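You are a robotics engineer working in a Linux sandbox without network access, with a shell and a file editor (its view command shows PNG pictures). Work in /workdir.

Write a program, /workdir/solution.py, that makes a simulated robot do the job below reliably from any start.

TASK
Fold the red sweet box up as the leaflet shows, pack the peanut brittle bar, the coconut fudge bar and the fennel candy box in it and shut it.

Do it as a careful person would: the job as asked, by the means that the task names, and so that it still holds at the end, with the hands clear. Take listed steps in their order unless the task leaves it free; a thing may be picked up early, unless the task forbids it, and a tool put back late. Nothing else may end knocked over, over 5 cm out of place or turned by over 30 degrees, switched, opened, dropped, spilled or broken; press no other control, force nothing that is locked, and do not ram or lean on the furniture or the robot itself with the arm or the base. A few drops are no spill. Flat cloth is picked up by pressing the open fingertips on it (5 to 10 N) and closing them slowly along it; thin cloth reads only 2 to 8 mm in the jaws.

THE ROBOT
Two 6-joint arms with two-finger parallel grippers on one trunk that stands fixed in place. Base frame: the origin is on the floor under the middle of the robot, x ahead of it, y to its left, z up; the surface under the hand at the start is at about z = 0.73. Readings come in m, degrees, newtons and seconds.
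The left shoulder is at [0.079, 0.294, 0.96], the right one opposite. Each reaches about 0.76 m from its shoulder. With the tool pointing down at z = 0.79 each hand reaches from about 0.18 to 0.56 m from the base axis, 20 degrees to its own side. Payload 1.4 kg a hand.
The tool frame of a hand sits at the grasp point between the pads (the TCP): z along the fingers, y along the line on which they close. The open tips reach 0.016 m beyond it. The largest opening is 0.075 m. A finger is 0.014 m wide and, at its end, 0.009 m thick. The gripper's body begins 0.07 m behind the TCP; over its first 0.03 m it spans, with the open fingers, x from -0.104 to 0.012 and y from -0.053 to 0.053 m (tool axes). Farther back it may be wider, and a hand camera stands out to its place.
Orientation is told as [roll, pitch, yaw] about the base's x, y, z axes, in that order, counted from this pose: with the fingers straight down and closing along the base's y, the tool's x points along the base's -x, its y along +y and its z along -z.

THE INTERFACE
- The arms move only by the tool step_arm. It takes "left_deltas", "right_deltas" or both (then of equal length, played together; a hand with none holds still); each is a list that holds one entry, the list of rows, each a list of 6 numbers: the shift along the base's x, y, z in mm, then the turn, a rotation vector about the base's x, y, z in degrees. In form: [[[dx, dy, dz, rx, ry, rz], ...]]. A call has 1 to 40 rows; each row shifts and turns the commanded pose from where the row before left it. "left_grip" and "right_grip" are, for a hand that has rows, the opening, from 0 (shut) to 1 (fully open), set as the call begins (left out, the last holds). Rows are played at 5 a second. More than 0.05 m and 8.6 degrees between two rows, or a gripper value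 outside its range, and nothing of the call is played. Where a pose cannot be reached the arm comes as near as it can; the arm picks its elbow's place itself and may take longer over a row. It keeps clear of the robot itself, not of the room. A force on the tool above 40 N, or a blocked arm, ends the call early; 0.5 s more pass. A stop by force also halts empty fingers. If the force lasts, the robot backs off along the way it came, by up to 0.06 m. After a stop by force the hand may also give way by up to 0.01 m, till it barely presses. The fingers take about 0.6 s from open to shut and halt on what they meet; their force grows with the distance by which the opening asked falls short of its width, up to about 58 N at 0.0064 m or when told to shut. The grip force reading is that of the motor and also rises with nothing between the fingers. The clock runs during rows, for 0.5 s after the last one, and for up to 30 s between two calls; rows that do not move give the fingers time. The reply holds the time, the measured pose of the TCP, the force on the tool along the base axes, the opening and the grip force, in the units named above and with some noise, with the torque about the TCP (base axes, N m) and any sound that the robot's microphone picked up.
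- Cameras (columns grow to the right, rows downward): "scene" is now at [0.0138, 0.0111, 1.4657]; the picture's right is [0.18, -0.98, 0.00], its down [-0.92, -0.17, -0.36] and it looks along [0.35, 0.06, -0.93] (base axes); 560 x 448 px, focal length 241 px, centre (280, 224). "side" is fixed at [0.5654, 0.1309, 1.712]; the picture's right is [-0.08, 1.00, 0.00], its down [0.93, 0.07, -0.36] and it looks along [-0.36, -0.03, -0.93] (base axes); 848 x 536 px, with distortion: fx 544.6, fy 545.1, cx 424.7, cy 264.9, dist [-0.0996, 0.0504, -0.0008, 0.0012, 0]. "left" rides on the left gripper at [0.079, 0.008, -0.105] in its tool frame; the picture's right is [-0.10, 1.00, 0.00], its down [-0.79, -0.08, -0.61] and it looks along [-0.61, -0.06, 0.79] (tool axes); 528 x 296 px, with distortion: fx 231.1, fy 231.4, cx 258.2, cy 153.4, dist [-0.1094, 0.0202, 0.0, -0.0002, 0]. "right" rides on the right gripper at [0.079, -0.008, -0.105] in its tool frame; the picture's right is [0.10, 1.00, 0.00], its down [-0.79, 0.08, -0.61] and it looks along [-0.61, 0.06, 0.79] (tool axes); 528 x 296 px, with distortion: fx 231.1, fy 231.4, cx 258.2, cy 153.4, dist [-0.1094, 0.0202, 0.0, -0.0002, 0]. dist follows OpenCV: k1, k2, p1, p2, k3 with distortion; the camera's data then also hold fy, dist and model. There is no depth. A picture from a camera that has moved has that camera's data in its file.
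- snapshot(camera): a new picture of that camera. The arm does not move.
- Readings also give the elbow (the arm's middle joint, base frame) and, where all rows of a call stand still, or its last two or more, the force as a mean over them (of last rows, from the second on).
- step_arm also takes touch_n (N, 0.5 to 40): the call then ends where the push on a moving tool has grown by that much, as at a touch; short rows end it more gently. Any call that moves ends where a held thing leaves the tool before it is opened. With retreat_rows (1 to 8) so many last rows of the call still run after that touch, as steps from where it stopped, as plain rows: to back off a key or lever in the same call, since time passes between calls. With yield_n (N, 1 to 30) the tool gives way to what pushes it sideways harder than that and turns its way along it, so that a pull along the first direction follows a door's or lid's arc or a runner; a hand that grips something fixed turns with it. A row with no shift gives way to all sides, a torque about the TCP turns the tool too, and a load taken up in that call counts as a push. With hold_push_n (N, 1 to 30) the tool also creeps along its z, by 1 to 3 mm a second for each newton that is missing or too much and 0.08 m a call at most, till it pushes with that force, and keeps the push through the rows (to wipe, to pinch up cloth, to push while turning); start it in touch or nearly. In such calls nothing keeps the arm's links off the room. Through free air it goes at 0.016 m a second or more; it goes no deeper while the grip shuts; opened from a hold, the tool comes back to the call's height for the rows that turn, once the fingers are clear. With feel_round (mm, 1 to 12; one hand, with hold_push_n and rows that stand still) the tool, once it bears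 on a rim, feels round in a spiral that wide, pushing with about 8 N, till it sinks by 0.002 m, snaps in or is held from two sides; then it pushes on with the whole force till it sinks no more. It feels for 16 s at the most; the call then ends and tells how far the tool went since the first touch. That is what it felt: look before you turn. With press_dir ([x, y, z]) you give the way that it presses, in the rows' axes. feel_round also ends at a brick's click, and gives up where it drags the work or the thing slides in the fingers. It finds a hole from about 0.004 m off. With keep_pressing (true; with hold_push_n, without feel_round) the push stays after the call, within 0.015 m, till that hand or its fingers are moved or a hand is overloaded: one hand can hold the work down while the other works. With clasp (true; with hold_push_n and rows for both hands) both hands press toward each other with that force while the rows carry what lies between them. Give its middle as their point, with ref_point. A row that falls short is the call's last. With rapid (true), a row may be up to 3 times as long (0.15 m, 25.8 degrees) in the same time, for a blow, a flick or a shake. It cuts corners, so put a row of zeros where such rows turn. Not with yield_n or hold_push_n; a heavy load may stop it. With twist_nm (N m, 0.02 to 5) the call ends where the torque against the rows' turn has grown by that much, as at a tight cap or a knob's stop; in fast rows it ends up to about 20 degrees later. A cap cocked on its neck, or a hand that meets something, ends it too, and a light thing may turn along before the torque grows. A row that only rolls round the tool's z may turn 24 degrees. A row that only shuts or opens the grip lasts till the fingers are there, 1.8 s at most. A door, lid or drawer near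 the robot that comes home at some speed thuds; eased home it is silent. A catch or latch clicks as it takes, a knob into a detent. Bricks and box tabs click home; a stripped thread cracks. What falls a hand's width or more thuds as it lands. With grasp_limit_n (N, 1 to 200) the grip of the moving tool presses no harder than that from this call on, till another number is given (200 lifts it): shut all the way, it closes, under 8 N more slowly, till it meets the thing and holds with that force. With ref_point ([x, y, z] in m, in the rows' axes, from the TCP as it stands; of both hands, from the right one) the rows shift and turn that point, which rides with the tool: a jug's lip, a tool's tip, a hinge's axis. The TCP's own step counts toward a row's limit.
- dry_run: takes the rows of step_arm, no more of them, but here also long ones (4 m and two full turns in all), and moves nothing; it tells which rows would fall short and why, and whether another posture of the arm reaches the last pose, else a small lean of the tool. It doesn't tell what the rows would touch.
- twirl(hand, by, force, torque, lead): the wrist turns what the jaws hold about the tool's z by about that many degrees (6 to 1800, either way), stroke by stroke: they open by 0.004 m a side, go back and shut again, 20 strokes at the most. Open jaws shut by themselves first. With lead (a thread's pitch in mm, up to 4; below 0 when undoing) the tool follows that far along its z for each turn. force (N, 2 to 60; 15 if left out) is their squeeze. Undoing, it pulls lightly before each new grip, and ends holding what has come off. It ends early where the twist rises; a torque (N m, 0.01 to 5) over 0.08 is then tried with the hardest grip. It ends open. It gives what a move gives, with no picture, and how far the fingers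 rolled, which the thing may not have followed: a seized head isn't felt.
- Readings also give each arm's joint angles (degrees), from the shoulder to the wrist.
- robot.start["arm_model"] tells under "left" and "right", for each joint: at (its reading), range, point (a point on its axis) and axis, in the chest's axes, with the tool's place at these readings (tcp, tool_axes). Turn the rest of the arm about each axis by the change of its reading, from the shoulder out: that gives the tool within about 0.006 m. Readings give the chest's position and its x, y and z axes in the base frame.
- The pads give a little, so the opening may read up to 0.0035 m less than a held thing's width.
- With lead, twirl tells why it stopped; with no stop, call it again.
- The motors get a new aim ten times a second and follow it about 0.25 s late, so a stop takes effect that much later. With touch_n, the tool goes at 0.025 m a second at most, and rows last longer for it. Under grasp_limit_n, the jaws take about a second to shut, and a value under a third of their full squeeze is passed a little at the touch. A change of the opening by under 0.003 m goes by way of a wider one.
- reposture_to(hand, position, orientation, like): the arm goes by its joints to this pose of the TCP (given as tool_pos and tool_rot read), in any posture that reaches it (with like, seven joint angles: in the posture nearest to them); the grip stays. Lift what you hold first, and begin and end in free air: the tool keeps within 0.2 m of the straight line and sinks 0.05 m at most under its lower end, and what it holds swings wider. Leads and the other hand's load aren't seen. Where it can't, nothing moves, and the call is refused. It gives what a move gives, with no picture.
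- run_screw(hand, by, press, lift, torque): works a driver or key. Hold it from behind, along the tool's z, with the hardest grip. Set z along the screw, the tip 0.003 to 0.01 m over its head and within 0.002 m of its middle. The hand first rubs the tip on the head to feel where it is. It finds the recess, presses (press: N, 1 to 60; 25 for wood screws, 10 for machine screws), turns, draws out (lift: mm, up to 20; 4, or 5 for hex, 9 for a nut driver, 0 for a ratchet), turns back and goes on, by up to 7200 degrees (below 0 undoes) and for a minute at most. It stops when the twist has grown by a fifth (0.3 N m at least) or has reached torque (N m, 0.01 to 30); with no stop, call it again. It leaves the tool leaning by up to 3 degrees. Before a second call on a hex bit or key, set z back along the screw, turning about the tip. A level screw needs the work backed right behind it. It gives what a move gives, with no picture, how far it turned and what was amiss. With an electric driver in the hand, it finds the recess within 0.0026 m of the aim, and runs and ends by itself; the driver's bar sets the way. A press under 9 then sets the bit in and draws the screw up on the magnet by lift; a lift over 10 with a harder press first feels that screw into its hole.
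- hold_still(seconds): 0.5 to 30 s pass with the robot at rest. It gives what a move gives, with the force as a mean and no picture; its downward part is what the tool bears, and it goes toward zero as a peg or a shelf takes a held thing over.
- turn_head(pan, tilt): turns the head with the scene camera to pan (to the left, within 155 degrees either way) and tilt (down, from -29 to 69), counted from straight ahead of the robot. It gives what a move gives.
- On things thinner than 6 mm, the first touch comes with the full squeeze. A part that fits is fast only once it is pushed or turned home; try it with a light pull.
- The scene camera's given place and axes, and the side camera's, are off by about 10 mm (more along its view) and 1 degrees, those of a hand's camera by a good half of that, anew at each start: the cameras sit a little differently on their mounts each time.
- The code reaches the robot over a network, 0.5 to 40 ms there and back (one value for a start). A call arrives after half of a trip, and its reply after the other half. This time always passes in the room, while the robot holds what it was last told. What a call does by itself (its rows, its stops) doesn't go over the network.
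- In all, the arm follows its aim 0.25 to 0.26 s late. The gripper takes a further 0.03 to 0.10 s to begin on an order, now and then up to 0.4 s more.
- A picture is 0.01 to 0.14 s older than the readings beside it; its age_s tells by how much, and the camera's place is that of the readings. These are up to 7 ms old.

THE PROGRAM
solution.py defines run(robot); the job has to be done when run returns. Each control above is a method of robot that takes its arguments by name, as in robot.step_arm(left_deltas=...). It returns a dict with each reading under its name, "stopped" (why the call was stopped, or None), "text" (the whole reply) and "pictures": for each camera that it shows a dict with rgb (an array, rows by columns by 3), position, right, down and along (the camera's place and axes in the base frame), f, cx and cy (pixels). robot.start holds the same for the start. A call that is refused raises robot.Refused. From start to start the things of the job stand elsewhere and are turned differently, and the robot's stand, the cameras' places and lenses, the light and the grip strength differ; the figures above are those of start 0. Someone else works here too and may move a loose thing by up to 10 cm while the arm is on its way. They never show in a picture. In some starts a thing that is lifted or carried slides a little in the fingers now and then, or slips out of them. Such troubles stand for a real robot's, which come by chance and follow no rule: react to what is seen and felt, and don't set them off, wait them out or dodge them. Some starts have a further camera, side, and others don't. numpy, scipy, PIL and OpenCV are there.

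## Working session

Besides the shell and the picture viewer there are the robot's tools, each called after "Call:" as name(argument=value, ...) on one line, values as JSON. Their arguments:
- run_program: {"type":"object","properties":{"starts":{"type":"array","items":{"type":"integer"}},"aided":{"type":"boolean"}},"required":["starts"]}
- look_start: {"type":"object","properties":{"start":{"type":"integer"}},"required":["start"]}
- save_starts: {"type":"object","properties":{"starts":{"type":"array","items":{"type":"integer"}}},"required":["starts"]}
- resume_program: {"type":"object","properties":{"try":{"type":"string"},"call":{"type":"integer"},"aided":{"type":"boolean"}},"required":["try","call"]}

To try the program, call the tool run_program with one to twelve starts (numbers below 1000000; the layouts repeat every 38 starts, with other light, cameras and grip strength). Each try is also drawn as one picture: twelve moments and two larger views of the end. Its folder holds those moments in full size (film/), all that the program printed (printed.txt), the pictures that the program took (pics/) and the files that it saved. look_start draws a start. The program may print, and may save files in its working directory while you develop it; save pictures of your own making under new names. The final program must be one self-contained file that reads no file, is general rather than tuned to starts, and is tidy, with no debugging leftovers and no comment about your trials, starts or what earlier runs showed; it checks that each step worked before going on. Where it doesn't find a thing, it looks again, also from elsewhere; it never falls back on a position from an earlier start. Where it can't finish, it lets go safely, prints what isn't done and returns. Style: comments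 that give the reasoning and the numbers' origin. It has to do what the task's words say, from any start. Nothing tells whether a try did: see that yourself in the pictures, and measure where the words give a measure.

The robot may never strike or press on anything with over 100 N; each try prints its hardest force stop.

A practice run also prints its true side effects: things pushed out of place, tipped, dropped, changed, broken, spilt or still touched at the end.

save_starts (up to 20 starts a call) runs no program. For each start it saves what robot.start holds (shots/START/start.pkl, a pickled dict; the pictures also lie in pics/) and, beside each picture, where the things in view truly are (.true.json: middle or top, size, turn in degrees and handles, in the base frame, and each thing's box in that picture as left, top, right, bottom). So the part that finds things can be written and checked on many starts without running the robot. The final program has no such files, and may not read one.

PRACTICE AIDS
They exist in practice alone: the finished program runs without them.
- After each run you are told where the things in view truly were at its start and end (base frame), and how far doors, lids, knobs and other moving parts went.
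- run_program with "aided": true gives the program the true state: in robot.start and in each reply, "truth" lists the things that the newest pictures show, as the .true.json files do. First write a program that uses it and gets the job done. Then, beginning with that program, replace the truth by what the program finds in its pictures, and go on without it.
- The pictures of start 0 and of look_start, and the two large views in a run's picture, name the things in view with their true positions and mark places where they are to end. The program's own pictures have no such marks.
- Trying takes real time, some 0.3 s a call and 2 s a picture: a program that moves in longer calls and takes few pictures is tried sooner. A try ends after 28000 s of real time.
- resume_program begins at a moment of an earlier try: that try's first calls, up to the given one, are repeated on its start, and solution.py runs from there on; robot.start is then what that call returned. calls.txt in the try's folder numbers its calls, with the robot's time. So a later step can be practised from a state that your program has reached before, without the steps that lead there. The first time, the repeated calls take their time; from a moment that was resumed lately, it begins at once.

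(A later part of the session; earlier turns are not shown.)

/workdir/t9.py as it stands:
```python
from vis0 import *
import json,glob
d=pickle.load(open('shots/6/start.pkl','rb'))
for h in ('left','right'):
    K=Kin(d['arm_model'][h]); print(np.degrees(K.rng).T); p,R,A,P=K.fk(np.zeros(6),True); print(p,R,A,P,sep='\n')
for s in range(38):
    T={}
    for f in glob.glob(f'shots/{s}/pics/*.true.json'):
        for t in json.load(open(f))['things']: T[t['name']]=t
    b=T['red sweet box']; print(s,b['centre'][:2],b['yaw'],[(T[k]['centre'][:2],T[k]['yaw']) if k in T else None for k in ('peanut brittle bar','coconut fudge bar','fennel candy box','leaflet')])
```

```bash
cd /workdir && cat core.py && cat model.py
```

```text
import numpy as np, cv2, pickle, time
from scipy.spatial.transform import Rotation as Rot
np.set_printoptions(precision=2,suppress=True,linewidth=190)
DEG=np.pi/180; MM=1e-3
DOWN=np.diag([-1.,1,-1])
def rot(v): return cv2.Rodrigues(np.asarray(v,float))[0]
def rotvec(R): return Rot.from_matrix(R).as_rotvec()
def rx(a): return rot([a*DEG,0,0])
def ry(a): return rot([0,a*DEG,0])
def rz(a): return rot([0,0,a*DEG])
def cross(a,b): return a[...,[1,2,0]]*b[...,[2,0,1]]-a[...,[2,0,1]]*b[...,[1,2,0]]
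def from_rpy(r): return rz(r[2])@ry(r[1])@rx(r[0])@DOWN
FRICTION=np.array([.27,.85,.6,.5,.42,.45])*DEG
SAG=np.array([.03,-.1,.35,-.2,0,.03])*DEG
FLEX=np.array([0,.05,.01,.48,.86,.71])*DEG
GIVE=np.array([.0,.07,.06,.07,.11,.1])
STIFF=np.array([72,65,80,12,12.5,12.5])
class Arm:
    def __init__(s,side,start):
        m=start['arm_model'][side]; k=[0,1,3,4,5,6]; chest=np.array([0,0,start['chest position'][2]])
        s.side=side; s.at=np.array(m['at'])[k]*DEG; s.range=np.array(m['range'])[k]*DEG
        s.pt=np.array(m['point'])[k]+chest; s.ax=np.array(m['axis'])[k]; s.ax/=np.linalg.norm(s.ax,axis=1)[:,None]
        s.tcp=np.array(m['tcp'])+chest; U,_,V=np.linalg.svd(np.array(m['tool_axes']).T); s.R=U@V
        s.push=(np.zeros(3),np.zeros(3)); s.cal=np.zeros(18); s.qc=None; s.read(start); s.qc=s.q.copy(); s.cmd=s.nominal; s.aim=s.pose()
    def fk(s,q):
        R=np.eye(3);t=np.zeros(3);A=np.zeros((6,3));P=np.zeros((6,3))
        for i in range(6):
            A[i]=R@s.ax[i];P[i]=R@s.pt[i]+t; r=rot(s.ax[i]*(q[i]-s.at[i]))
            t=t+R@(s.pt[i]-r@s.pt[i]);R=R@r
        return R@s.tcp+t,R@s.R,A,P
    def gravity(s,q):
        p,R,A,P=s.fk(q); m=np.array([0,1.4,1.,.5,.4,.6]); c=np.array([P[0],(P[1]+P[2])/2,(P[2]+P[3])/2,(P[3]+P[4])/2,P[5],p-R[:,2]*.1])
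        M=np.cumsum(m[::-1])[::-1]; C=np.cumsum((m[:,None]*c)[::-1],0)[::-1]
        return -9.81*cross(A,C-M[:,None]*P)[:,2]
    def true(s,q,lag=0,cal=None):
        c=s.cal if cal is None else cal
        give=GIVE*lag; give[0]=.2*DEG*np.tanh((lag*np.ones(6))[0]/.003)+.06*(lag*np.ones(6))[0]
        p,R,A,P=s.fk(q+c[:6]+FLEX*s.gravity(q)+give); B=rot(c[9:12]); R=B@R
        return P[0]+B@(p-P[0])+c[6:9]+R@c[12:15],R@rot(c[15:18]),A,P
    def solve(s,model,p,R,q,n=25):
        for _ in range(n):
            p1,R1,A,P=model(q); e=np.r_[p-p1,.2*cv2.Rodrigues(R@R1.T)[0].ravel()]
            if np.abs(e).max()<3e-5: break
            J=np.r_[cross(A,p1-P).T,.2*A.T]; d=J.T@np.linalg.solve(J@J.T+1e-5*np.eye(6),e)
            q=np.clip(q+d*min(1,.4/max(1e-9,np.abs(d).max())),s.range[:,0],s.range[:,1])
        return q,np.linalg.norm(e)
    def ik(s,p,R):
        sg=1 if s.side=='right' else -1; x,y,z=R.T; w=p-.044*x-.1663*z-(.06,-.3*sg,.96); b=np.arctan2(w[1],w[0]); r=np.array([np.cos(b),np.sin(b),0]); l=np.array([-r[1],r[0],0])
        th=np.arctan2(z@r,z[2])%(2*np.pi); e1=np.cos(th)*r-(0,0,np.sin(th)); u=np.array([np.hypot(w[0],w[1])-.02-.074*np.sin(th),w[2]-.074*np.cos(th)])
        a,f=.264,np.hypot(.06,.245); c=(u@u-a*a-f*f)/(2*a*f); e=np.arccos(np.clip(c,-1,1))
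        q2=np.arctan2(u[0],u[1])-np.arctan2(f*np.sin(e),a+f*np.cos(e)); q3=e+np.arctan2(.06,.245)
        return np.array([sg*b,q2,q3 if c<1 else -1,th-q2-q3,np.arccos(np.clip(sg*(z@l),-1,1)),sg*np.arctan2(-e1@y,e1@x)])
    def margin(s,q):
        lo=s.range[:,0].copy(); lo[2]=25*DEG
        return np.minimum(q-lo,s.range[:,1]-q).min()/DEG
    def joints(s,p,R):
        q,e=s.solve(s.true,p,R,np.clip(s.ik(p,R),s.range[:,0]+.1,s.range[:,1]-.1))
        if e>.002: print('   joints',s.side,np.round(e*1000,1),np.round(q/DEG))
        return q
    def swing(s,p,R):
        q0=s.joints(*s.aim); q1=s.joints(p,R); n=int(np.abs(q1-q0).max()/DEG/5)+1
        return [s.true(q0+(q1-q0)*t)[:2] for t in np.arange(1,n+1)/n]
    def read(s,r):
        h=s.side; s.nominal=np.array(r[h+'_tool_pos']),from_rpy(r[h+'_tool_rot'])
        q=np.array(r[h+'_joint angles'])[[0,1,3,4,5,6]]*DEG; p,R,A,P=s.fk(q); J=cross(A,p-P).T
        s.q=q+J.T@np.linalg.solve(J@J.T+.04*np.eye(3),s.nominal[0]-p)
        s.force=np.array(r[h+'_force']); s.width=r[h+'_gripper_width']; s.squeeze=r[h+'_finger_force']
    def pose(s): return s.true(s.q,s.q-s.qc)[:2]
    def plan(s,way,step,turn,contact,push=None):
        """way: list of true TCP poses; push=(force, tool point) is reached at the end. Returns rows."""
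        p,R=s.aim; poses=[]
        for p1,R1 in way:
            w=rotvec(R1@R.T); n=max(1,int(np.ceil(max(np.linalg.norm(p1-p)/step,np.linalg.norm(w)/DEG/turn)-1e-6)))
            poses+=[(p+(p1-p)*t,rot(w*t)@R) for t in np.arange(1,n+1)/n]; p,R=p1,R1
        s.aim=(p,R); rows=[]; old=s.push; new=old if push is None else push; s.push=new
        n=int(np.linalg.norm(new[0]-old[0])/4); poses+=[poses[-1]]*(n-len(poses))
        contact=contact or old[0].any()
        q0=s.qd if contact else s.q
        lead=s.lead if contact else s.qc-s.q+SAG
        for i,(p,R) in enumerate(poses):
            t=(i+1)/len(poses); _,_,A,P=s.fk(q0)
            load=sum(k*cross(A,p+R@pt-P)@F for k,(F,pt) in ((1-t,old),(t,new)))/STIFF
            q,e=s.solve(lambda q:s.true(q,-lead-load),p,R,q0)
            if e>.002: print('   ik',s.side,np.round(e*1000,1),np.round(q/DEG))
            lead=np.clip(lead+4*(q-q0),-FRICTION,FRICTION)
            q0=q; s.qc=np.clip(q+lead+load-SAG,s.range[:,0]+.01,s.range[:,1]-.01); pc,Rc=s.fk(s.qc)[:2]
            row=np.r_[(pc-s.cmd[0])/MM,rotvec(Rc@s.cmd[1].T)/DEG]; n=int(max(np.linalg.norm(row[:3])/49,np.linalg.norm(row[3:])/8.5))+1
            rows+=[row/n]*n; s.cmd=(pc,Rc)
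        s.qd,s.lead=q0,lead
        return rows
class Stop(Exception): pass
class Bot:
    lenient=False
    def __init__(s,robot,resume=None):
        s.r=robot
        if resume: s.__dict__.update(pickle.load(open(resume,'rb'))); return
        s.n=0; s.truth={}; s.arm={h:Arm(h,robot.start) for h in ('left','right')}; s.take(robot.start)
    def take(s,r):
        for t in r.get('truth',[]) or []: s.truth[t['name'].replace('red sweet box ','')]=t
        if 'clock' in r: s.clock=r['clock']
    def save(s):
        pickle.dump({k:v for k,v in s.__dict__.items() if k!='r'},open(f'state{s.n}.pkl','wb')); print('checkpoint',s.n)
    def go(s,left=None,right=None,step=.03,turn=7,wait=0,contact=False,push=None,**kw):
        rows={h:s.arm[h].plan(w if isinstance(w,list) else [w],step,turn,contact,push) for h,w in (('left',left),('right',right)) if w is not None}
        n=max(len(v) for v in rows.values())+wait
        for h in rows: rows[h]+=[np.zeros(6)]*(n-len(rows[h]))
        for i in range(0,n,40):
            r=s.r.step_arm(**{h+'_deltas':[np.array(v[i:i+40]).tolist()] for h,v in rows.items()},**kw); s.n+=1; s.take(r)
            for a in s.arm.values(): a.read(r)
            odd={k:v for k,v in r.items() if not any(k.endswith(e) for e in ('stopped','text','clock','_pos','_rot','_force','mean force','_torque','_width','angles','_elbow','z of','chest position','chest axes','tilt','truth','pictures','so far'))}
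            if odd and not r['stopped']: print('NOTE',s.n,odd)
            if r['stopped']: print('STOPPED',s.n,r['stopped'])
            for h in rows:
                a=s.arm[h]; e=np.linalg.norm(rotvec(a.cmd[1]@a.nominal[1].T))/DEG
                if i+40>=n and e>7 and not a.push[0].any(): print('   OFF',s.n,h,np.round((a.cmd[0]-a.nominal[0])/MM),round(e,1),np.round((a.qc-a.q)/DEG,1))
            if r['stopped'] or any('reach' in k for k in odd):
                for h in rows: a=s.arm[h]; a.cmd=a.nominal; a.qc=a.q.copy(); a.qd=a.q.copy(); a.aim=a.pose(); a.push=(np.zeros(3),np.zeros(3)); a.lead=np.zeros(6)
                if not s.lenient: raise Stop
                break
        return r
    def fix(s,*hs,tol=.0012,n=3):
        for _ in range(n):
            w={h:s.arm[h].aim for h in hs if np.linalg.norm(s.arm[h].pose()[0]-s.arm[h].aim[0])>tol}
            if not w: break
            s.go(**w)
    def snap(s,*cams):
        for c in cams:
            r=s.r.snapshot(camera=c); s.n+=1; s.take(r); p=r['pictures'][c]
            pickle.dump(dict(cam=c,n=s.n,pic=p,truth=dict(s.truth),arm=s.arm),open(f'shot{s.n:03d}_{c}.pkl','wb')); cv2.imwrite(f'p{s.n:03d}_{c}.png',p['rgb'][...,::-1])
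        return p
    def hold(s,t):
        r=s.r.hold_still(seconds=t); s.n+=1; s.take(r)
        for a in s.arm.values(): a.read(r)
    def box(s):
        t=s.truth['red sweet box']; c=np.array([*t['centre'][:2],.73]); y=t['yaw']
        L,Rr=s.truth.get('left outer wall'),s.truth.get('right outer wall')
        if L and Rr and 'pivot' in L:
            d=np.array(Rr['centre'])-L['centre']; y2=np.arctan2(d[1],d[0])/DEG
            if abs((y2-y+180)%360-180)<1: y=y2
        return c,rz(y)
    def box0(s):
        t=s.truth['red sweet box']; return np.array([*t['centre'][:2],.73]),rz(t['yaw'])
    def show(s,h,tag='',pt=(0,0,0)):
        a=s.arm[h]; p,R=a.pose(); pb,Rb=s.box(); pt=np.array(pt)*MM
        print(s.n,tag,h[0],'at',np.round(Rb.T@(p+R@pt-pb)/MM,1),'err',np.round(Rb.T@(p-a.aim[0])/MM,1),np.round(Rb.T@rotvec(R@a.aim[1].T)/DEG,1),'F',np.round(Rb.T@a.force),'w',round(a.width*1000,1),s.angs())
    def angs(s):
        t=s.truth['red sweet box']
        return ' '.join(f"{''.join(w[0] for w in k.split())}={t['now']:.1f}" for k,t in sorted(s.truth.items()) if 'now' in t and abs(t['now'])>0.5)+f" box {t['centre']} {t['yaw']} {t['tilt']}"
from core import *
TABLE=.73
def mirror(P): return [(-x,y) for x,y in P][::-1]
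def both(P): return P+mirror(P)
def flip(P): return [(x,-y) for x,y in P][::-1]
EAR=[(89.9,62.8),(142,62.8),(145.3,65.5),(145.3,106),(123,119.5),(89.9,122.8)]
# name: parent, point on the crease, direction from the crease to the free end, outline
PANELS={'base':(None,(0,0),(0,0),both([(93.3,-59),(93.3,59)])),
 'front':('base',(0,-59),(0,-1),both([(0,-113.5),(7.4,-116.6),(10.5,-124),(89.9,-123.5),(89.9,-59)])),
 'back':('base',(0,59),(0,1),both([(89.9,59),(89.9,123.8)])),
 'lid':('back',(0,123.8),(0,1),both([(82,123.8),(82,238.5)])),
 'flap':('lid',(0,238.5),(0,1),both([(78.3,238.5),(78.3,279),(75.8,288),(69,294.8),(60,297.3)]))}
for s,n in ((1,'R'),(-1,'L')):
    m=(lambda P:P) if s>0 else mirror
    PANELS.update({'fear'+n:('front',(89.9*s,0),(s,0),m(flip(EAR))),'bear'+n:('back',(89.9*s,0),(s,0),m(EAR)),
     'outer'+n:('base',(93.3*s,0),(s,0),m([(93.3,-60.3),(158.3,-60.3),(158.3,60.3),(93.3,60.3)])),
     'top'+n:('outer'+n,(158.3*s,0),(s,0),m([(158.3,-56),(165.1,-56),(165.1,56),(158.3,56)])),
     'inner'+n:('top'+n,(165.1*s,0),(s,0),m([(165.1,-56),(228.5,-54),(228.5,54),(165.1,56)])),
     'wing'+n:('lid',(82*s,0),(s,0),m([(82,126.5),(95,129.5),(108,137.5),(124,153.5),(138.5,175),(138.5,212.5),(82,232)]))})
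TRUTH={'front':'front wall','back':'back wall','lid':'lid','flap':'tuck flap'}
for n,w in (('R','right'),('L','left')): TRUTH.update({'fear'+n:w+' front ear','bear'+n:w+' back ear','outer'+n:w+' outer wall','top'+n:w+' wall top','inner'+n:w+' inner wall','wing'+n:w+' lid wing'})
def frames(ang):
    """flat blank (mm) -> box frame (mm), for each panel"""
    F={}
    for n,(par,c,d,_) in PANELS.items():
        if par is None: F[n]=(np.zeros(3),np.eye(3)); continue
        r=rot(np.array([d[1],-d[0],0])*ang.get(n,0)*DEG); c=np.array([*c,1.5]); t,R=F[par]; F[n]=(t+R@(c-r@c),R@r)
    return F
def tool(z,y):
    z=np.array(z,float); z/=np.linalg.norm(z); y=np.array(y,float); y-=z*(y@z); y/=np.linalg.norm(y); return np.c_[np.cross(y,z),y,z]
def hand_points(w):
    P=[];L=[]
    for s in (1,-1):
        for z,x0,x1,t in ((16,-5,6,9),(8,-11,6,9),(0,-19,6,9),(-13,-30,6,9),(-26,-41,6,13),(-40,-52,6,19),(-55,-65,6,19)):
            for x in np.linspace(x0,x1,int((x1-x0)/12)+2):
                for y in (0,t): P.append((x,s*(w/2+y),z)); L.append('finger')
    for z in (-70,-85,-100,-130,-160):
        for a in np.arange(0,360,20)*DEG:
            r=(58,53) if z>-105 else (40,40); P.append((-45+r[0]*np.cos(a),r[1]*np.sin(a),z)); L.append('body')
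    for x in (-70,-45,-20): P.append((x,0,-70)); L.append('body')
    for x in (30,50): P.append((x,0,-120)); L.append('cam')
    a=np.array([-.61,0,.79]); u=np.array([.79,0,.61])
    for i in (-21,21):
        for j in (-21,21):
            for k in (0,-25): P.append(np.array([79,j,-105])+i*u+k*a); L.append('cam')
    return np.array(P,float),np.array(L)
def panel_dist(X,name,F):
    t,R=F[name]; Y=(X-t)@R; V=np.array(PANELS[name][3],float); E=np.roll(V,-1,0)-V
    d=Y[:,None,:2]-V; u=np.clip((d*E).sum(2)/np.maximum((E*E).sum(1),1e-9),0,1); e=np.linalg.norm(d-u[...,None]*E,axis=2).min(1)
    c=E[:,0]*d[...,1]-E[:,1]*d[...,0]; y0=V[:,1]<=Y[:,1,None]; y1=np.roll(y0,-1,1); ins=((y0&~y1&(c>0)).sum(1)-(~y0&y1&(c<0)).sum(1))!=0
    return np.hypot(np.where(ins,0,e),Y[:,2]-1.5)-1.5
def on(panel,ang,tip,z,y,pt=(0,0,16)):
    t,R=frames(ang)[panel]; Rt=R@tool(z,y); return t+R@np.array(tip,float)-Rt@np.array(pt,float),Rt
def at(P,R,pt=(0,0,16)): return np.array(P,float)-R@np.array(pt,float),R
def turned(pose,c,w):
    r=rot(np.array(w,float)*DEG); c=np.array(c,float); return c+r@(pose[0]-c),r@pose[1]
def shifted(pose,d): return pose[0]+d,pose[1]
def backed(pose,d): return pose[0]-d*pose[1][:,2],pose[1]
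sin=lambda a:np.sin(a*DEG)
cos=lambda a:np.cos(a*DEG)
class Dev(Bot):
    """poses in the box frame, mm"""
    def begin(s,start):
        cal=pickle.load(open('/workdir/v/cal18.pkl','rb'))
        for h,a in s.arm.items(): a.cal=cal[start,h]; a.aim=a.pose()
        s.locate()
    def locate(s): s.pb,s.Rb=s.box()
    def W(s,pose): return s.pb+s.Rb@pose[0]*MM,s.Rb@pose[1]
    def B(s,pose): return s.Rb.T@(pose[0]-s.pb)/MM,s.Rb.T@pose[1]
    def aim(s,h): return s.B(s.arm[h].aim)
    def mv(s,h,*poses,grip=None,F=None,pt=(0,0,16),**kw):
        if F is not None: kw['push']=(s.Rb@np.array((0,0,-F) if np.isscalar(F) else F,float),np.array(pt)*MM)
        if grip is not None: kw[h+'_grip']=grip/75
        return s.go(**{h:[s.W(p) for p in poses] or [s.arm[h].aim]},**kw)
    def swing(s,h,pose,grip=None,**kw):
        if grip is not None: kw[h+'_grip']=grip/75
        return s.go(**{h:s.arm[h].swing(*s.W(pose))},step=.05,turn=8.5,**kw)
    def sh(s,h,tag='',pt=(0,0,16)):
        a=s.arm[h]; p,R=s.B(a.pose()); pa,Ra=s.aim(h); pt=np.array(pt,float); t=s.truth['red sweet box']; pb,Rb=s.box()
        an=' '.join(f"{k}={s.truth[n]['now']:.0f}" for k,n in TRUTH.items() if n in s.truth and abs(s.truth[n].get('now',0))>.9)
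        print(s.n,f'{s.clock:.0f}s',tag,h[0],np.round(p+R@pt).astype(int),'err',np.round(p+R@pt-pa-Ra@pt).astype(int),np.round(rotvec(R@Ra.T)/DEG).astype(int),'F',np.round(s.Rb.T@a.force).astype(int),f'w{a.width*1000:.1f}/{a.squeeze:.0f}',an,'| box',np.round(s.Rb.T@(np.array(t['centre'])-s.pb)/MM).astype(int),round(rotvec(Rb@s.Rb.T)[2]/DEG,1),t['tilt'])
def guard(f):
    def run(robot):
        try: f(robot)
        except Stop: print('ABORT')
    return run
def pinch(panel,ang,tip,pitch,flip=1,s=(0,1),out=(1,0)):
    z=-(cos(pitch)*np.array([*s,0.])+sin(pitch)*np.array([*out,0.]))
    return on(panel,ang,(*tip,1.5),z,(0,0,flip))
def drag(b,goal,pts,N=7):
    d0=np.arctan2(b.Rb[1,0],b.Rb[0,0])/DEG; p0=b.pb.copy(); g=np.array([*goal[:2],TABLE]); dd=(goal[2]-90-d0+180)%360-180
    def pose(h,t,z):
        P,R=pts[h]; Rb=rz(d0+dd*t); p,R=at((*P,z),R); return p0+(g-p0)*t+Rb@p*MM,Rb@R
    b.go(**{h:b.arm[h].swing(*pose(h,0,35)) for h in pts},step=.05,turn=8.5,left_grip=0,right_grip=0)
    b.go(**{h:pose(h,0,4) for h in pts},step=.01); b.go(**{h:pose(h,0,3) for h in pts},push=(np.array([0,0,-N]),np.array([0,0,.016])))
    b.go(**{h:[pose(h,t,3) for t in np.linspace(0,1,12)[1:]] for h in pts},step=.015)
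    b.go(**{h:pose(h,1,40) for h in pts},push=(np.zeros(3),np.zeros(3)),step=.012); b.locate()
def straddle(b,h,E,n,pitch,sg,T,G=17,N=18,hold=2,gap=4):
    """E: point of the edge, n: outward normal (box frame)"""
    n=np.array([*n,0.]); up=np.array([0,0,1.]); ax=np.cross(n,up)
    R=tool(-up,sg*n); R=R@ry(pitch); lean=lambda t:rot(ax*t*DEG)@R; xo=5*np.sign(-pitch) if pitch else 0
    A=(xo,sg*37.5,16); P=np.array([*E,0.])+n*gap; W=lambda:b.arm[h].width*1000
    b.swing(h,at(P+30*up,lean(-6),A),grip=75); b.mv(h,at(P+8*up,lean(-6),A),at(P+2*up,lean(-6),A),step=.006)
    b.mv(h,at(P,lean(-6),A),F=3,pt=A)
    b.mv(h,at(P,lean(-2.5),A),F=14,pt=(xo,0,16))
    b.mv(h,grip=0,grasp_limit_n=8,wait=5); w=W(); b.sh(h,'shut',(xo,sg*w/2,16)); ok=w>55
    if ok:
        Bp=(xo,-sg*(w/2+9),16); p,Rn=b.B(b.arm[h].pose()); Q=p+Rn@Bp; Q[2]=3
        b.mv(h,*[at(Q+n*t*.1,lean(t),Bp) for t in np.r_[0,np.linspace(4,T,8)]],F=N,pt=Bp,grip=0,grasp_limit_n=G,turn=7); b.sh(h,'tilt',(xo,-sg*(W()/2+9),16)); ok=W()>48
        if hold and ok: b.hold(hold)
    b.mv(h,backed(b.aim(h),8),F=0,grip=75,step=.008); b.mv(h,backed(b.aim(h),20),step=.02); b.swing(h,at(P-20*n+70*up,lean(10),A)); b.sh(h,'free'); b.locate()
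    return ok
def ang(b,k): return b.truth[TRUTH[k]]['now']
def carried(b,pose,goal,t):
    """pose in the box frame, with the box t of the way to goal"""
    d0=np.arctan2(b.Rb[1,0],b.Rb[0,0])/DEG; dd=(goal[2]-90-d0+180)%360-180; r=rz(dd*t)
    return b.Rb.T@(np.array([*goal[:2],TABLE])-b.pb)/MM*t+r@pose[0],r@pose[1]
def bdir(b): return (np.arctan2(b.Rb[1,0],b.Rb[0,0])/DEG+90+180)%360-180
def shove(b,h,P,a):
    R=tool((0,0,-1),(-1,0,0)); P=np.array([*P,0.]); c=np.array([0,59,0.]); c=c-(P-c)*150**2/((P-c)@(P-c)); p0=at(P,R)
    b.swing(h,shifted(p0,(0,0,30)),grip=0); b.mv(h,shifted(p0,(0,0,2)),step=.01); b.mv(h,p0,F=3)
    b.mv(h,*[turned(p0,c,(0,0,t)) for t in np.linspace(0,a,8)[1:]],step=.015); b.mv(h,shifted(b.aim(h),(0,0,30)),F=0,step=.012); b.sh(h,'shoved'); b.locate()
def slide(b,h,goal,P=(40,0),N=6):
    R=tool((0,0,-1),(-1,0,0)); p0=at((*P,3),R); d=b.Rb.T@(np.array([*goal[:2],TABLE])-b.pb)/MM
    b.swing(h,shifted(p0,(0,0,30)),grip=0); b.mv(h,shifted(p0,(0,0,2)),step=.01); b.mv(h,p0,F=N)
    b.mv(h,shifted(p0,d),step=.012); b.mv(h,shifted(b.aim(h),(0,0,30)),F=0,step=.012); b.sh(h,f'slid {d.round()}'); b.locate()
def scoop(b,h,f,psi,th,edge,sgn,w=50):
    nrm=np.array([0,sgn*sin(psi),-cos(psi)]); off=max(w/2,edge*sin(psi-th)+7) if psi>th+5 else w/2
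    p0=shifted(f(psi),nrm*(off-w/2))
    b.swing(h,backed(p0,45),grip=w); b.mv(h,p0,step=.012); b.sh(h,'in')
    b.mv(h,shifted(f(psi),nrm*(off-w/2)*.5),f(psi),grip=0,grasp_limit_n=200,step=.008,wait=2); b.sh(h,'shut')
def setbox(b,goal): b.pb=np.array([*goal[:2],TABLE]); b.Rb=rz(goal[2]-90)
def bend(b,h,f,a0,a1,goal=None,F=5):
    n=int(abs(a1-a0)/5)+1
    b.mv(h,*[carried(b,f(a0+(a1-a0)*t),goal,t) if goal else f(a0+(a1-a0)*t) for t in np.arange(1,n+1)/n],F=F,turn=6,step=.012)
    if goal: setbox(b,goal)
    b.sh(h,f'bent {a1}')
def cage(b,goal,pts):
    R=tool((0,0,-1),(-1,0,0)); P={h:at((*p,0),R) for h,p in pts.items()}
    b.go(**{h:b.arm[h].swing(*b.W(shifted(P[h],(0,0,35)))) for h in P},step=.05,turn=8.5,left_grip=0,right_grip=0)
    b.go(**{h:b.W(shifted(P[h],(0,0,2))) for h in P},step=.008); b.go(**{h:b.W(P[h]) for h in P},push=(np.array([0,0,-3.]),np.array([0,0,.016])))
    b.go(**{h:[b.W(carried(b,P[h],goal,t)) for t in np.linspace(0,1,12)[1:]] for h in P},step=.012)
    b.go(**{h:b.W(shifted(carried(b,P[h],goal,1),(0,0,40))) for h in P},push=(np.zeros(3),np.zeros(3)),step=.012); b.locate(); print('caged',b.pb*1000,bdir(b))
def radius(b,h,a):
    p,R=b.B(b.arm[h].pose()); r=((p+16*R[:,2])[2]-1.5)/sin(a); print('r',round(r,1)); return r
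def unit(v): v=np.array(v,float); return v/np.linalg.norm(v)
HAND={1:'right',-1:'left'}
def hand(s,lean,pitch,across=False):
    """body leaning outward (side s) and toward the front; across: jaws close along the box's y, camera inward"""
    return ry(s*lean)@rx(pitch)@tool((0,0,-1),(0,-1*-s,0) if across else (-1,0,0))
def holder(b,s,P,R,N=16):
    h=HAND[s]; p=at((*P,3),R); b.swing(h,shifted(p,(0,0,100)),grip=0); b.mv(h,shifted(p,(0,0,4)),step=.02); b.mv(h,p,F=N); b.sh(h,'holds')
def ear(b,s,e,top=172,r=38,F=5):
    h=HAND[s]; th=ang(b,'back' if e>0 else 'front')
    def P(a):
        t=np.clip(a/170,0,1); z=35-17*t; R=hand(s,35,e*18*t,True); n=np.array([s*sin(a),e*cos(a),0])
        return at(np.array([s*89.9,e*(59+z*cos(th)),z])+r*np.array([s*cos(a),-e*sin(a),0])+n*(1.5+np.hypot(6*sin(a),9*cos(a))),R)
    b.swing(h,shifted(P(-20),(s*45,0,25)),grip=0); b.mv(h,P(-20),step=.015)
    for a0,a1,f in ((-20,60,1),(60,120,2),(120,150,3),(150,top,F)):
        b.mv(h,*[P(a) for a in np.linspace(a0,a1,int((a1-a0)/12)+2)[1:]],F=np.array([-s*sin(a1),-e*cos(a1),0])*f); b.sh(h,f'ear {a1}')
    b.mv(h,*[P(a) for a in np.linspace(top,75,8)[1:]],F=0); b.mv(h,shifted(P(75),(s*55,0,25))); b.sh(h,'free'); b.locate()
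```

```bash
cd /workdir && cat e1_walls.py && cat feas.py && cat plan.py && python3 t9.py | head -50 && ls runs/038_start3 && cat mont.py
```

```text
import sys; sys.path.insert(0,'/workdir')
from model import *
@guard
def run(robot):
    b=Dev(robot); b.begin(3); h='right'; G=(.43,-.13,-38); r=42
    cage(b,G,{'left':(-157,-70),'right':(157,70)})
    b.go(left=b.arm['left'].swing(np.array([.3,.33,.92]),DOWN),step=.05,turn=8.5); b.save()
    for k in range(3):
        straddle(b,h,(117,59+61*cos(ang(b,'back'))),(0,1),-10,-1,50)
        if ang(b,'back')>18: break
    e=lambda a:pinch('bearR',{'back':a},(122,59+r),30,-1)
    scoop(b,h,e,45,ang(b,'back'),58,1); bend(b,h,e,45,75,G,F=1); bend(b,h,e,75,95); r=radius(b,h,90); b.hold(4); bend(b,h,e,95,48,F=0); b.mv(h,grip=24,wait=1); b.mv(h,backed(e(48),45)); b.sh(h,'free'); b.locate(); b.save()
    b.mv(h,shifted(b.aim(h),(30,-30,40)))
    for k in range(3):
        straddle(b,h,(40,-59-65*cos(ang(b,'front'))),(0,-1),-15,1,48)
        if ang(b,'front')>18: break
    r=42; f=lambda a:pinch('front',{'front':a},(-35,-59-r),22,-1,(0,-1))
    scoop(b,h,f,45,ang(b,'front'),67,-1); bend(b,h,f,45,90,(.42,-.13,-40)); r=radius(b,h,90); bend(b,h,f,90,143); b.hold(12); b.sh(h); bend(b,h,f,143,84,F=0)
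    b.mv(h,grip=24,wait=1); b.mv(h,backed(f(84),50)); b.sh(h,'free'); b.locate(); b.save()
    a=ang(b,'back'); b.mv(h,shifted(b.aim(h),(100,0,20))); r=34; ps=max(a,46)
    scoop(b,h,e,ps,a,58,1,34); bend(b,h,e,ps,90,(.44,-.13,-30)); r=radius(b,h,90); bend(b,h,e,90,143,(.44,-.13,-15)); b.hold(12); b.sh(h); bend(b,h,e,143,84,F=0)
    b.mv(h,grip=24,wait=1); b.mv(h,backed(e(84),50)); b.sh(h,'free'); b.locate(); b.save(); b.snap('side')
from plan import *
LO=np.array([-148,-88,25,-88,2,-118.]); HI=np.array([173,118,175,88,178,118.])
def ikv(h,p,R):
    sg=1 if h=='right' else -1; x,y,z=R[...,0],R[...,1],R[...,2]; w=p-.044*x-.1663*z-(.06,-.3*sg,.96); b=np.arctan2(w[...,1],w[...,0]); o=0*b
    r=np.stack([np.cos(b),np.sin(b),o],-1); l=np.stack([-np.sin(b),np.cos(b),o],-1); dot=lambda a,b:(a*b).sum(-1)
    th=np.arctan2(dot(z,r),z[...,2])%(2*np.pi); e1=np.cos(th)[...,None]*r-np.stack([o,o,np.sin(th)],-1); u0=np.hypot(w[...,0],w[...,1])-.02-.074*np.sin(th); u1=w[...,2]-.074*np.cos(th)
    a,f=.264,np.hypot(.06,.245); c=(u0*u0+u1*u1-a*a-f*f)/(2*a*f); e=np.arccos(np.clip(c,-1,1)); q2=np.arctan2(u0,u1)-np.arctan2(f*np.sin(e),a+f*np.cos(e)); q3=e+np.arctan2(.06,.245)
    return np.stack([sg*b,q2,np.where(c<1,q3,-c),th-q2-q3,np.arccos(np.clip(sg*dot(z,l),-1,1)),sg*np.arctan2(-dot(e1,y),dot(e1,x))],-1)/DEG
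SPH=np.array([(-45,0,-85,58),(-45,0,-125,52),(-44,0,-166,52),(75,0,-115,28),(0,0,5,12),(-25,0,-40,35)],float)*MM
def beam(p,R):
    c=p[...,None,:]+np.einsum('...ij,kj->...ki',R,SPH[:,:3]); e=np.maximum((-1,-.42,.825)-c,c-(.165,.42,.9))
    return (np.linalg.norm(np.maximum(e,0),axis=-1)+np.minimum(e.max(-1),0)-SPH[:,3]).min(-1)/MM
def score(h,poses,X,Y,D):
    X,Y,D=np.broadcast_arrays(*[np.asarray(v,float) for v in (X,Y,D)]); a=(D-90)*DEG; o=0*a
    Rb=np.stack([np.stack([np.cos(a),-np.sin(a),o],-1),np.stack([np.sin(a),np.cos(a),o],-1),np.stack([o,o,o+1],-1)],-2); pb=np.stack([X,Y,o+TABLE],-1); M=[]
    for p,R in poses:
        P=pb+Rb@(p*MM); Rw=Rb@R; q=ikv(h,P,Rw); M.append(np.concatenate([np.minimum(q-LO,HI-q),beam(P,Rw)[...,None]/2],-1))
    M=np.min(M,0); return M.min(-1),M.argmin(-1)
def table(h,poses,xs=(.32,.36,.40,.44,.48),ys=(-.2,-.1,0),ds=(-60,-45,-30,-15,0,15,30),tag=''):
    print(tag,h,'| cols: dir',ds,'for y',ys)
    for x in xs:
        s=f'{x:.2f}'
        for y in ys:
            m,k=score(h,poses,x,y,np.array(ds)); s+=' |'+''.join(f'{a:3.0f}' if a>=1 else '  '+'abcdefB'[b] for a,b in zip(m,k))
        print(s)
def pinch(panel,ang,tip,pitch,flip=1,s=(0,1),out=(1,0)):
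    """hand in the panel's plane; s = in-plane direction to the free edge, leaning by pitch toward out"""
    z=-(cos(pitch)*np.array([*s,0.])+sin(pitch)*np.array([*out,0.]))
    return on(panel,ang,(*tip,1.5),z,(0,0,flip))
from model import *
d=pickle.load(open('/workdir/shots/3/start.pkl','rb')); ARM={h:Arm(h,d) for h in ('left','right')}
def follow(h,poses,box):
    Rb=rz(box[2]-90); pb=np.array([box[0],box[1],TABLE]); a=ARM[h]
    Q=np.array([a.ik(pb+Rb@p*MM,Rb@R) for p,R in poses]); lo=a.range[:,0].copy(); lo[2]=25*DEG
    M=np.minimum(Q-lo,a.range[:,1]-Q).min(0)/DEG
    return f'{M.min():.0f}J{M.argmin()+1}',Q/DEG
def clear(p,R,w,ang,skip=()):
    P,L=hand_points(w); X=p+P@R.T; F=frames(ang); o={'table':X[L!='finger',2].min()}
    for n in PANELS:
        if n not in skip: o[n]=panel_dist(X,n,F).min()
    k=min(o,key=o.get); return k,round(float(o[k]))
[[-148.  -88.    2.  -88.    2. -118.]
 [ 173.  118.  175.   88.  178.  118.]]
[0.0641 0.1337 1.543 ]
[[ 1.      0.0001  0.0001]
 [ 0.0001 -0.     -1.    ]
 [-0.0001  1.     -0.    ]]
[[ 0.      0.     -1.    ]
 [-0.0001  1.      0.    ]
 [-0.0001  1.      0.    ]
 [-0.0001  1.     -0.    ]
 [-1.     -0.0001  0.0001]
 [-0.0001  1.      0.0001]]
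[[ 0.06    0.3     0.9191]
 [ 0.08    0.2999  0.96  ]
 [ 0.08    0.3     1.224 ]
 [ 0.02    0.3     1.469 ]
 [-0.0195  0.3001  1.543 ]
 [ 0.0201  0.2647  1.543 ]]
[[-148.  -88.    2.  -88.    2. -118.]
 [ 173.  118.  175.   88.  178.  118.]]
[ 0.0639 -0.1337  1.543 ]
[[ 1.      0.0001 -0.0001]
 [ 0.0001  0.      1.    ]
 [ 0.0001 -1.      0.    ]]
[[ 0.      0.      1.    ]
 [-0.0001  1.      0.    ]
 [-0.0001  1.      0.    ]
 [-0.0001  1.      0.    ]
 [ 1.      0.0001  0.    ]
 [-0.0001  1.      0.    ]]
[[ 0.06   -0.3     0.9191]
 [ 0.08   -0.3     0.96  ]
 [ 0.0799 -0.3     1.224 ]
 [ 0.0199 -0.2999  1.469 ]
 [-0.0196 -0.3     1.543 ]
 [ 0.0199 -0.2647  1.543 ]]
0 [0.247, -0.122] -100.0 [([0.206, 0.163], -84.0), ([0.42, 0.113], -56.0), ([0.379, 0.225], -71.0), ([0.583, 0.267], -88.0)]
1 [0.456, -0.069] -76.0 [([0.261, 0.199], -105.0), ([0.339, 0.389], -101.0), ([0.439, 0.285], -140.0), None]
2 [0.505, -0.052] 159.0 [([0.349, 0.366], -34.0), ([0.272, 0.193], -114.0), ([0.436, 0.214], -57.0), None]
3 [0.414, -0.085] -94.0 [([0.222, 0.152], 72.0), ([0.377, 0.342], -89.0), ([0.375, 0.215], -135.0), None]
4 [0.403, -0.138] -89.0 [([0.308, 0.374], -29.0), ([0.289, 0.129], -121.0), ([0.478, 0.231], 145.0), ([0.653, 0.242], -88.0)]
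5 [0.512, -0.105] 142.0 [([0.492, 0.216], -2.0), ([0.337, 0.238], -100.0), ([0.318, 0.126], 65.0), None]
6 [0.402, -0.125] -92.0 [([0.309, 0.16], -101.0), ([0.414, 0.204], -159.0), ([0.538, 0.208], 126.0), None]
7 [0.343, -0.135] -91.0 [([0.203, 0.191], -147.0), ([0.346, 0.244], 168.0), ([0.417, 0.146], 170.0), None]
8 [0.321, -0.199] -71.0 [([0.262, 0.305], -120.0), ([0.265, 0.11], -81.0), ([0.393, 0.089], -32.0), ([0.632, 0.225], -93.0)]
9 [0.312, -0.024] -103.0 [([0.349, 0.37], -179.0), ([0.375, 0.249], 128.0), ([0.477, 0.155], 179.0), None]
10 [0.431, -0.156] -144.0 [([0.542, 0.28], 39.0), ([0.462, 0.151], 154.0), ([0.372, 0.057], -1.0), None]
11 [0.453, -0.064] -142.0 [([0.55, 0.183], -80.0), ([0.39, 0.297], 84.0), ([0.354, 0.189], 141.0), None]
12 [0.436, 0.049] -121.0 [([0.407, 0.45], 22.0), ([0.398, 0.278], 0.0), ([0.527, 0.331], 124.0), None]
13 [0.435, -0.162] -104.0 [([0.354, 0.42], 77.0), ([0.488, 0.166], 13.0), ([0.345, 0.15], 67.0), None]
calls.txt
film
film.png
p076_side.png
pics
printed.txt
shot076_side.pkl
solution.py
state35.pkl
state6.pkl
state65.pkl
state75.pkl
import sys
from PIL import Image, ImageDraw
def mont(files,out,cols=3,scale=1.0,rot=False):
    ims=[Image.open(f).convert('RGB') for f in files]
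    if rot: ims=[i.rotate(180) for i in ims]
    ims=[i.resize((int(i.width*scale),int(i.height*scale)),Image.LANCZOS) for i in ims]
    w=max(i.width for i in ims);h=max(i.height for i in ims)
    rows=(len(ims)+cols-1)//cols
    W=Image.new('RGB',(w*cols,h*rows))
    for k,i in enumerate(ims):
        ImageDraw.Draw(i).text((3,3),files[k].split('/')[-1],fill=(255,255,0))
        W.paste(i,((k%cols)*w,(k//cols)*h))
    W.save(out)
if __name__=='__main__':
    out,cols,scale,rot=sys.argv[1:5]
    mont(sys.argv[5:],out,int(cols),float(scale),rot=='1')
```

View /workdir/start0/pics/000_side.png

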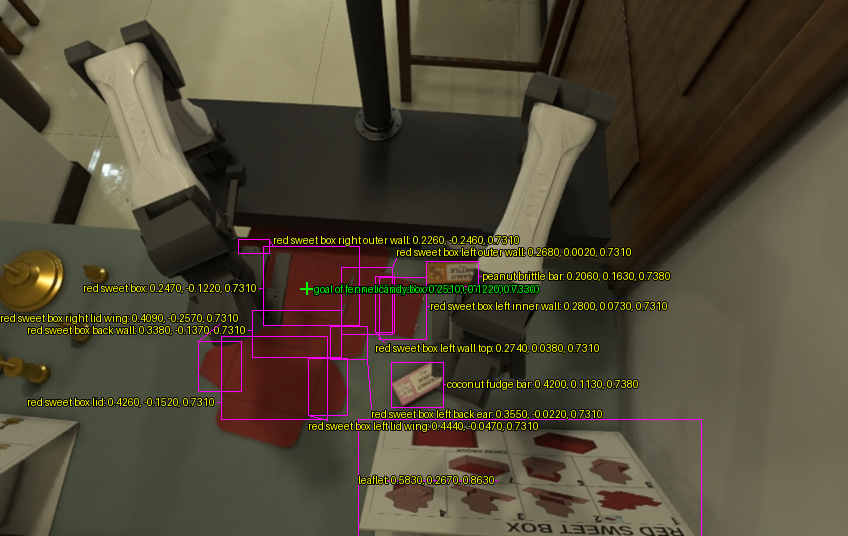

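View /workdir/runs/038_start3/p076_side.png

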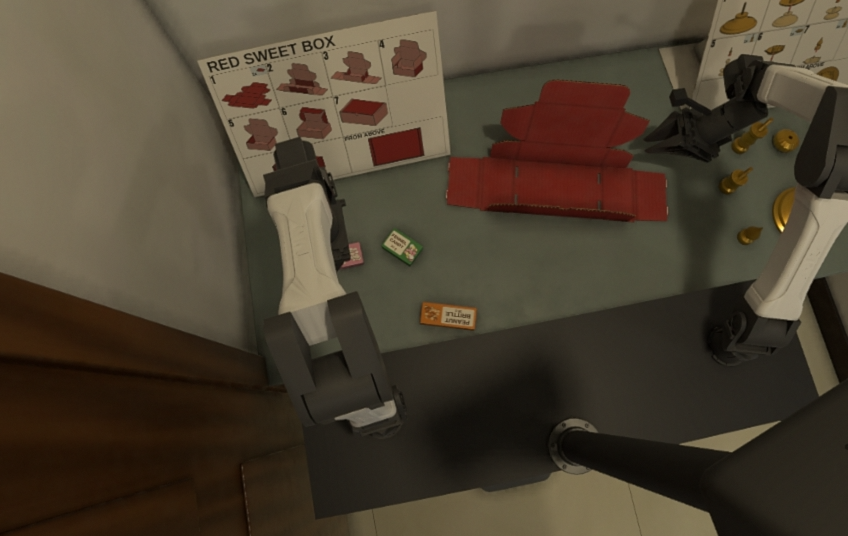

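```bash
cd /workdir && cat runs/038_start3/printed.txt | cut -c1-220; python3 t9.py | tail -26
```

```text
caged [ 421. -111.  730.] -25.346175941946683
   joints left 73.1 [34. 96.  2. 88. 92.  1.]
checkpoint 6
11 25s shut r [118 121   0] err [1 2 0] [ 1 -1  0] F [-1  1 12] w65.2/8  | box [-1 -2  2] -0.2 0
12 28s tilt r [120  51  -1] err [ 3 -3 -7] [-1  0  0] F [-2  1 18] w56.7/12 back=46 bearR=17 | box [-1 -2  2] -0.2 0
16 36s free r [111  69  66] err [-1  2  1] [0 0 0] F [ 1 -1 -2] w74.7/0 back=14 lid=-2 bearR=3 | box [-1 -6  2] -0.7 0
21 42s shut r [118 120   0] err [1 1 0] [0 0 0] F [-1  1 13] w69.2/7 back=10 lid=-2 bearR=3 wingR=-1 | box [0 0 2] 0.0 0
22 45s tilt r [118  47  -1] err [ 1 -4 -9] [-1  0  0] F [-2  1 17] w56.4/13 back=64 lid=-1 fearR=1 bearR=13 wingR=-1 | box [ 0 -1  2] 0.0 0
26 53s free r [111  66  65] err [-1  1  1] [0 0 0] F [ 0  0 -2] w74.9/0 back=22 lid=-1 fearR=1 bearR=4 wingR=-1 | box [ 0 -5  2] -2.0 0
28 61s in r [125  96  33] err [3 3 5] [0 0 0] F [ 0  7 -1] w50.6/0 back=22 lid=-1 fearR=1 bearR=4 wingR=-1 | box [0 0 2] 0.0 0
29 62s shut r [123  86  34] err [ 1 -2  3] [-2  0 -1] F [ 2  4 -1] w1.8/60 back=40 fearR=1 bearR=-3 wingR=-1 | box [ -5 -12   1] -2.0 0
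30 65s bent 75 r [121  63  46] err [-1 -7  4] [-3  1 -1] F [1 4 0] w1.9/60 back=62 fearR=1 bearR=-5 outerR=1 wingR=-1 | box [ -6 -24   4] -1.0 1
31 66s bent 95 r [120  61  50] err [-2  6  6] [ 0  2 -1] F [1 3 3] w2.5/60 back=70 fearR=1 bearR=-13 wingR=-1 | box [ -6 -24   2] -1.0 0
r 48.3
33 73s bent 48 r [124  90  37] err [ 2 -2  0] [-1  0  0] F [ 0 -4  2] w1.5/60 back=43 fearR=1 bearR=-3 wingR=-1 | box [-4 -7  2] -1.0 0
35 76s free r [146 118  68] err [1 1 2] [0 0 0] F [ 0 -4  0] w23.6/0 back=33 fearR=1 bearR=-2 wingR=-1 | box [-4 -7  1] -1.0 0
checkpoint 35
42 96s shut r [  40 -130    0] err [ 0 -3  0] [-1 -1  0] F [ 2 -2 18] w74.3/3 back=33 fearR=1 bearR=-2 wingR=-1 fearL=1 | box [0 0 1] -0.5 0
43 100s tilt r [ 44 -57   1] err [  4  13 -23] [2 0 0] F [ 1  3 13] w18.6/0 back=32 fearR=1 bearR=-2 wingR=-1 fearL=1 | box [ 1 -7  1] -0.9 0
46 104s free r [ 35 -71  66] err [0 0 1] [0 0 0] F [-3  2 -2] w74.8/0 back=31 fearR=1 bearR=-2 wingR=-1 | box [ 3 -5  2] -0.5 0
51 115s shut r [  41 -126    1] err [ 1 -2  0] [-1 -1  0] F [ 0  0 19] w66.0/5 back=31 fearR=1 bearR=-2 wingR=-1 | box [ 0 -1  1] -0.3 0
52 118s tilt r [ 41 -60   2] err [ 0 -1 -5] [0 0 0] F [ 0 -2 16] w55.8/12 front=51 back=31 fearR=1 bearR=-2 wingR=-1 | box [ 0 -1  1] -0.3 0
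56 124s free r [ 35 -71  66] err [0 0 1] [0 0 0] F [-4  2  0] w75.2/0 front=24 back=31 fearR=1 bearR=-2 wingR=-1 | box [0 0 2] 0.2 0
58 130s in r [-37 -94  27] err [-2 -2  0] [0 0 0] F [4 2 2] w51.1/0 front=23 back=31 fearR=1 bearR=-2 wingR=-1 | box [0 0 2] -0.3 0
59 132s shut r [-35 -88  35] err [0 1 4] [1 0 0] F [-3 -2  0] w2.0/60 front=41 back=30 fearR=1 bearR=-2 wingR=-1 | box [0 1 4] 0.3 2
60 134s bent 90 r [-38 -62  43] err [-3 -3  0] [0 0 1] F [ 1 -2  3] w2.0/60 front=89 back=30 fearR=1 bearR=-2 wingR=-1 | box [-3 -1  1] 1.1 0
r 41.7
61 137s bent 143 r [-37 -25  31] err [-2  0  4] [0 0 0] F [ 4 -5  7] w2.0/60 front=140 back=31 fearR=-4 bearR=-2 wingR=-1 fearL=-4 | box [-1  1  3] -0.2 2
62 150s  r [-36 -25  27] err [-1  1  0] [0 0 0] F [ 2 -4  5] w2.0/59 front=142 back=31 fearR=-12 bearR=-2 wingR=-1 fearL=-12 | box [-1  1  1] -0.3 0
63 153s bent 84 r [-36 -63  44] err [-1  0  1] [0 0 0] F [-4  1  0] w2.0/60 front=84 back=31 fearR=-1 bearR=-2 wingR=-1 fearL=-1 | box [ 1 -1  2] -0.5 0
65 155s free r [-14 -68  89] err [3 0 0] [0 0 0] F [-1  0 -1] w24.5/0 front=84 back=31 fearR=-1 bearR=-2 wingR=-1 fearL=-1 | box [ 1 -1  1] -0.5 0
checkpoint 65
68 166s in r [125  91  26] err [3 5 4] [-1 -1 -1] F [3 7 6] w33.7/0 front=84 back=31 fearR=-1 bearR=-2 wingR=-1 fearL=-1 | box [0 0 1] 0.0 0
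69 167s shut r [121  80  30] err [-1 -2  4] [-2  0 -1] F [ 2  4 -2] w1.6/61 front=83 back=44 fearR=-1 bearR=-2 fearL=-1 | box [-8 -3  1] -3.5 0
70 170s bent 90 r [122  36  42] err [  0 -23   6] [-6  2  1] F [ 3  1 10] w1.6/59 front=83 back=82 fearR=-1 bearR=-8 outerR=2 fearL=-1 | box [-12 -17   6] -8.0 3
r 40.3
71 173s bent 143 r [114  14  32] err [ -8 -12   6] [-2  3  2] F [-1 -2 15] w1.7/60 front=83 back=139 fearR=-1 bearR=-4 outerR=2 topR=2 fearL=-1 | box [-14 -11  10] -2.0 4
72 185s  r [114  14  31] err [ -8 -12   5] [-2  3  2] F [-1 -2 12] w1.7/60 front=83 back=139 fearR=-1 bearR=-4 outerR=2 topR=2 fearL=-1 | box [-14 -11  10] -2.0 4
73 188s bent 84 r [118  63  46] err [-4 -1  5] [0 2 0] F [-2 -6  3] w1.6/60 front=83 back=84 fearR=-1 topR=1 fearL=-1 | box [-6 -1  3] 0.0 1
75 190s free r [149  68  86] err [2 0 2] [0 0 0] F [-1 -1 -2] w23.8/0 front=83 back=80 fearR=-1 topR=1 fearL=-1 | box [-5  0  1] 0.0 0
checkpoint 75
12 [0.436, 0.049] -121.0 [([0.407, 0.45], 22.0), ([0.398, 0.278], 0.0), ([0.527, 0.331], 124.0), None]
13 [0.435, -0.162] -104.0 [([0.354, 0.42], 77.0), ([0.488, 0.166], 13.0), ([0.345, 0.15], 67.0), None]
14 [0.41, -0.115] -84.0 [([0.358, 0.211], 171.0), ([0.449, 0.366], 180.0), ([0.485, 0.216], 179.0), None]
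15 [0.394, -0.178] -111.0 [([0.336, 0.118], -60.0), ([0.312, 0.346], -136.0), ([0.424, 0.242], 156.0), None]
16 [0.456, 0.156] -46.0 [([0.291, 0.381], -171.0), ([0.228, 0.497], 135.0), ([0.454, 0.404], -91.0), ([0.451, 0.634], -47.0)]
17 [0.245, -0.218] -114.0 [([0.264, 0.109], 169.0), ([0.261, 0.292], -45.0), ([0.369, 0.167], -100.0), ([0.594, 0.259], -91.0)]
18 [0.356, -0.171] -120.0 [([0.268, 0.302], -105.0), ([0.267, 0.169], 51.0), ([0.382, 0.156], 67.0), ([0.57, 0.258], -96.0)]
19 [0.317, -0.093] -103.0 [([0.324, 0.267], 98.0), ([0.315, 0.374], 20.0), ([0.46, 0.127], 134.0), ([0.631, 0.262], -95.0)]
20 [0.444, -0.146] -87.0 [([0.378, 0.353], 159.0), ([0.24, 0.274], 48.0), ([0.28, 0.082], 91.0), ([0.639, 0.305], -90.0)]
21 [0.3, -0.134] -103.0 [([0.227, 0.296], -37.0), ([0.391, 0.133], 146.0), ([0.354, 0.319], 103.0), None]
22 [0.444, 0.16] -60.0 [([0.255, 0.281], 128.0), ([0.234, 0.476], 177.0), ([0.427, 0.433], -23.0), ([0.475, 0.637], -44.0)]
23 [0.423, -0.038] 140.0 [([0.302, 0.228], 75.0), ([0.418, 0.206], -140.0), ([0.541, 0.126], 113.0), None]
24 [0.355, -0.199] -99.0 [([0.247, 0.108], 180.0), ([0.408, 0.137], -114.0), ([0.3, 0.302], -102.0), None]
25 [0.342, -0.135] -98.0 [([0.292, 0.246], 41.0), ([0.424, 0.168], -54.0), ([0.529, 0.174], 152.0), ([0.689, 0.255], -90.0)]
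26 [0.446, -0.172] -117.0 [([0.496, 0.246], 90.0), ([0.623, 0.054], -163.0), ([0.385, 0.083], 30.0), None]
27 [0.411, -0.138] -109.0 [([0.473, 0.325], -18.0), ([0.377, 0.281], -87.0), ([0.525, 0.228], -170.0), None]
28 [0.311, -0.212] 145.0 [([0.482, 0.038], 17.0), ([0.561, 0.132], 156.0), ([0.566, -0.027], 131.0), None]
29 [0.422, -0.118] -94.0 [([0.376, 0.279], -89.0), ([0.517, 0.198], -96.0), ([0.589, 0.071], 132.0), None]
30 [0.321, -0.125] -105.0 [([0.39, 0.217], 142.0), ([0.514, 0.274], -136.0), ([0.498, 0.118], 114.0), None]
31 [0.321, -0.17] -142.0 [([0.554, -0.147], 176.0), ([0.441, 0.083], 27.0), ([0.644, 0.014], -79.0), None]
32 [0.33, -0.122] -118.0 [([0.329, 0.147], 38.0), ([0.455, 0.272], -111.0), ([0.442, 0.161], 31.0), None]
33 [0.365, -0.169] -90.0 [([0.238, 0.175], 135.0), ([0.355, 0.248], 115.0), ([0.454, 0.126], -75.0), None]
34 [0.357, -0.248] -130.0 [([0.554, 0.152], 41.0), ([0.472, 0.006], 157.0), ([0.643, 0.044], 167.0), None]
35 [0.249, -0.147] -88.0 [([0.268, 0.307], 127.0), ([0.386, 0.229], 60.0), ([0.346, 0.09], -142.0), None]
36 [0.453, -0.186] -111.0 [([0.4, 0.227], 3.0), ([0.508, 0.149], -158.0), ([0.574, 0.288], 82.0), None]
37 [0.399, -0.08] -84.0 [([0.466, 0.299], -151.0), ([0.385, 0.192], 8.0), ([0.536, 0.144], 111.0), None]
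```

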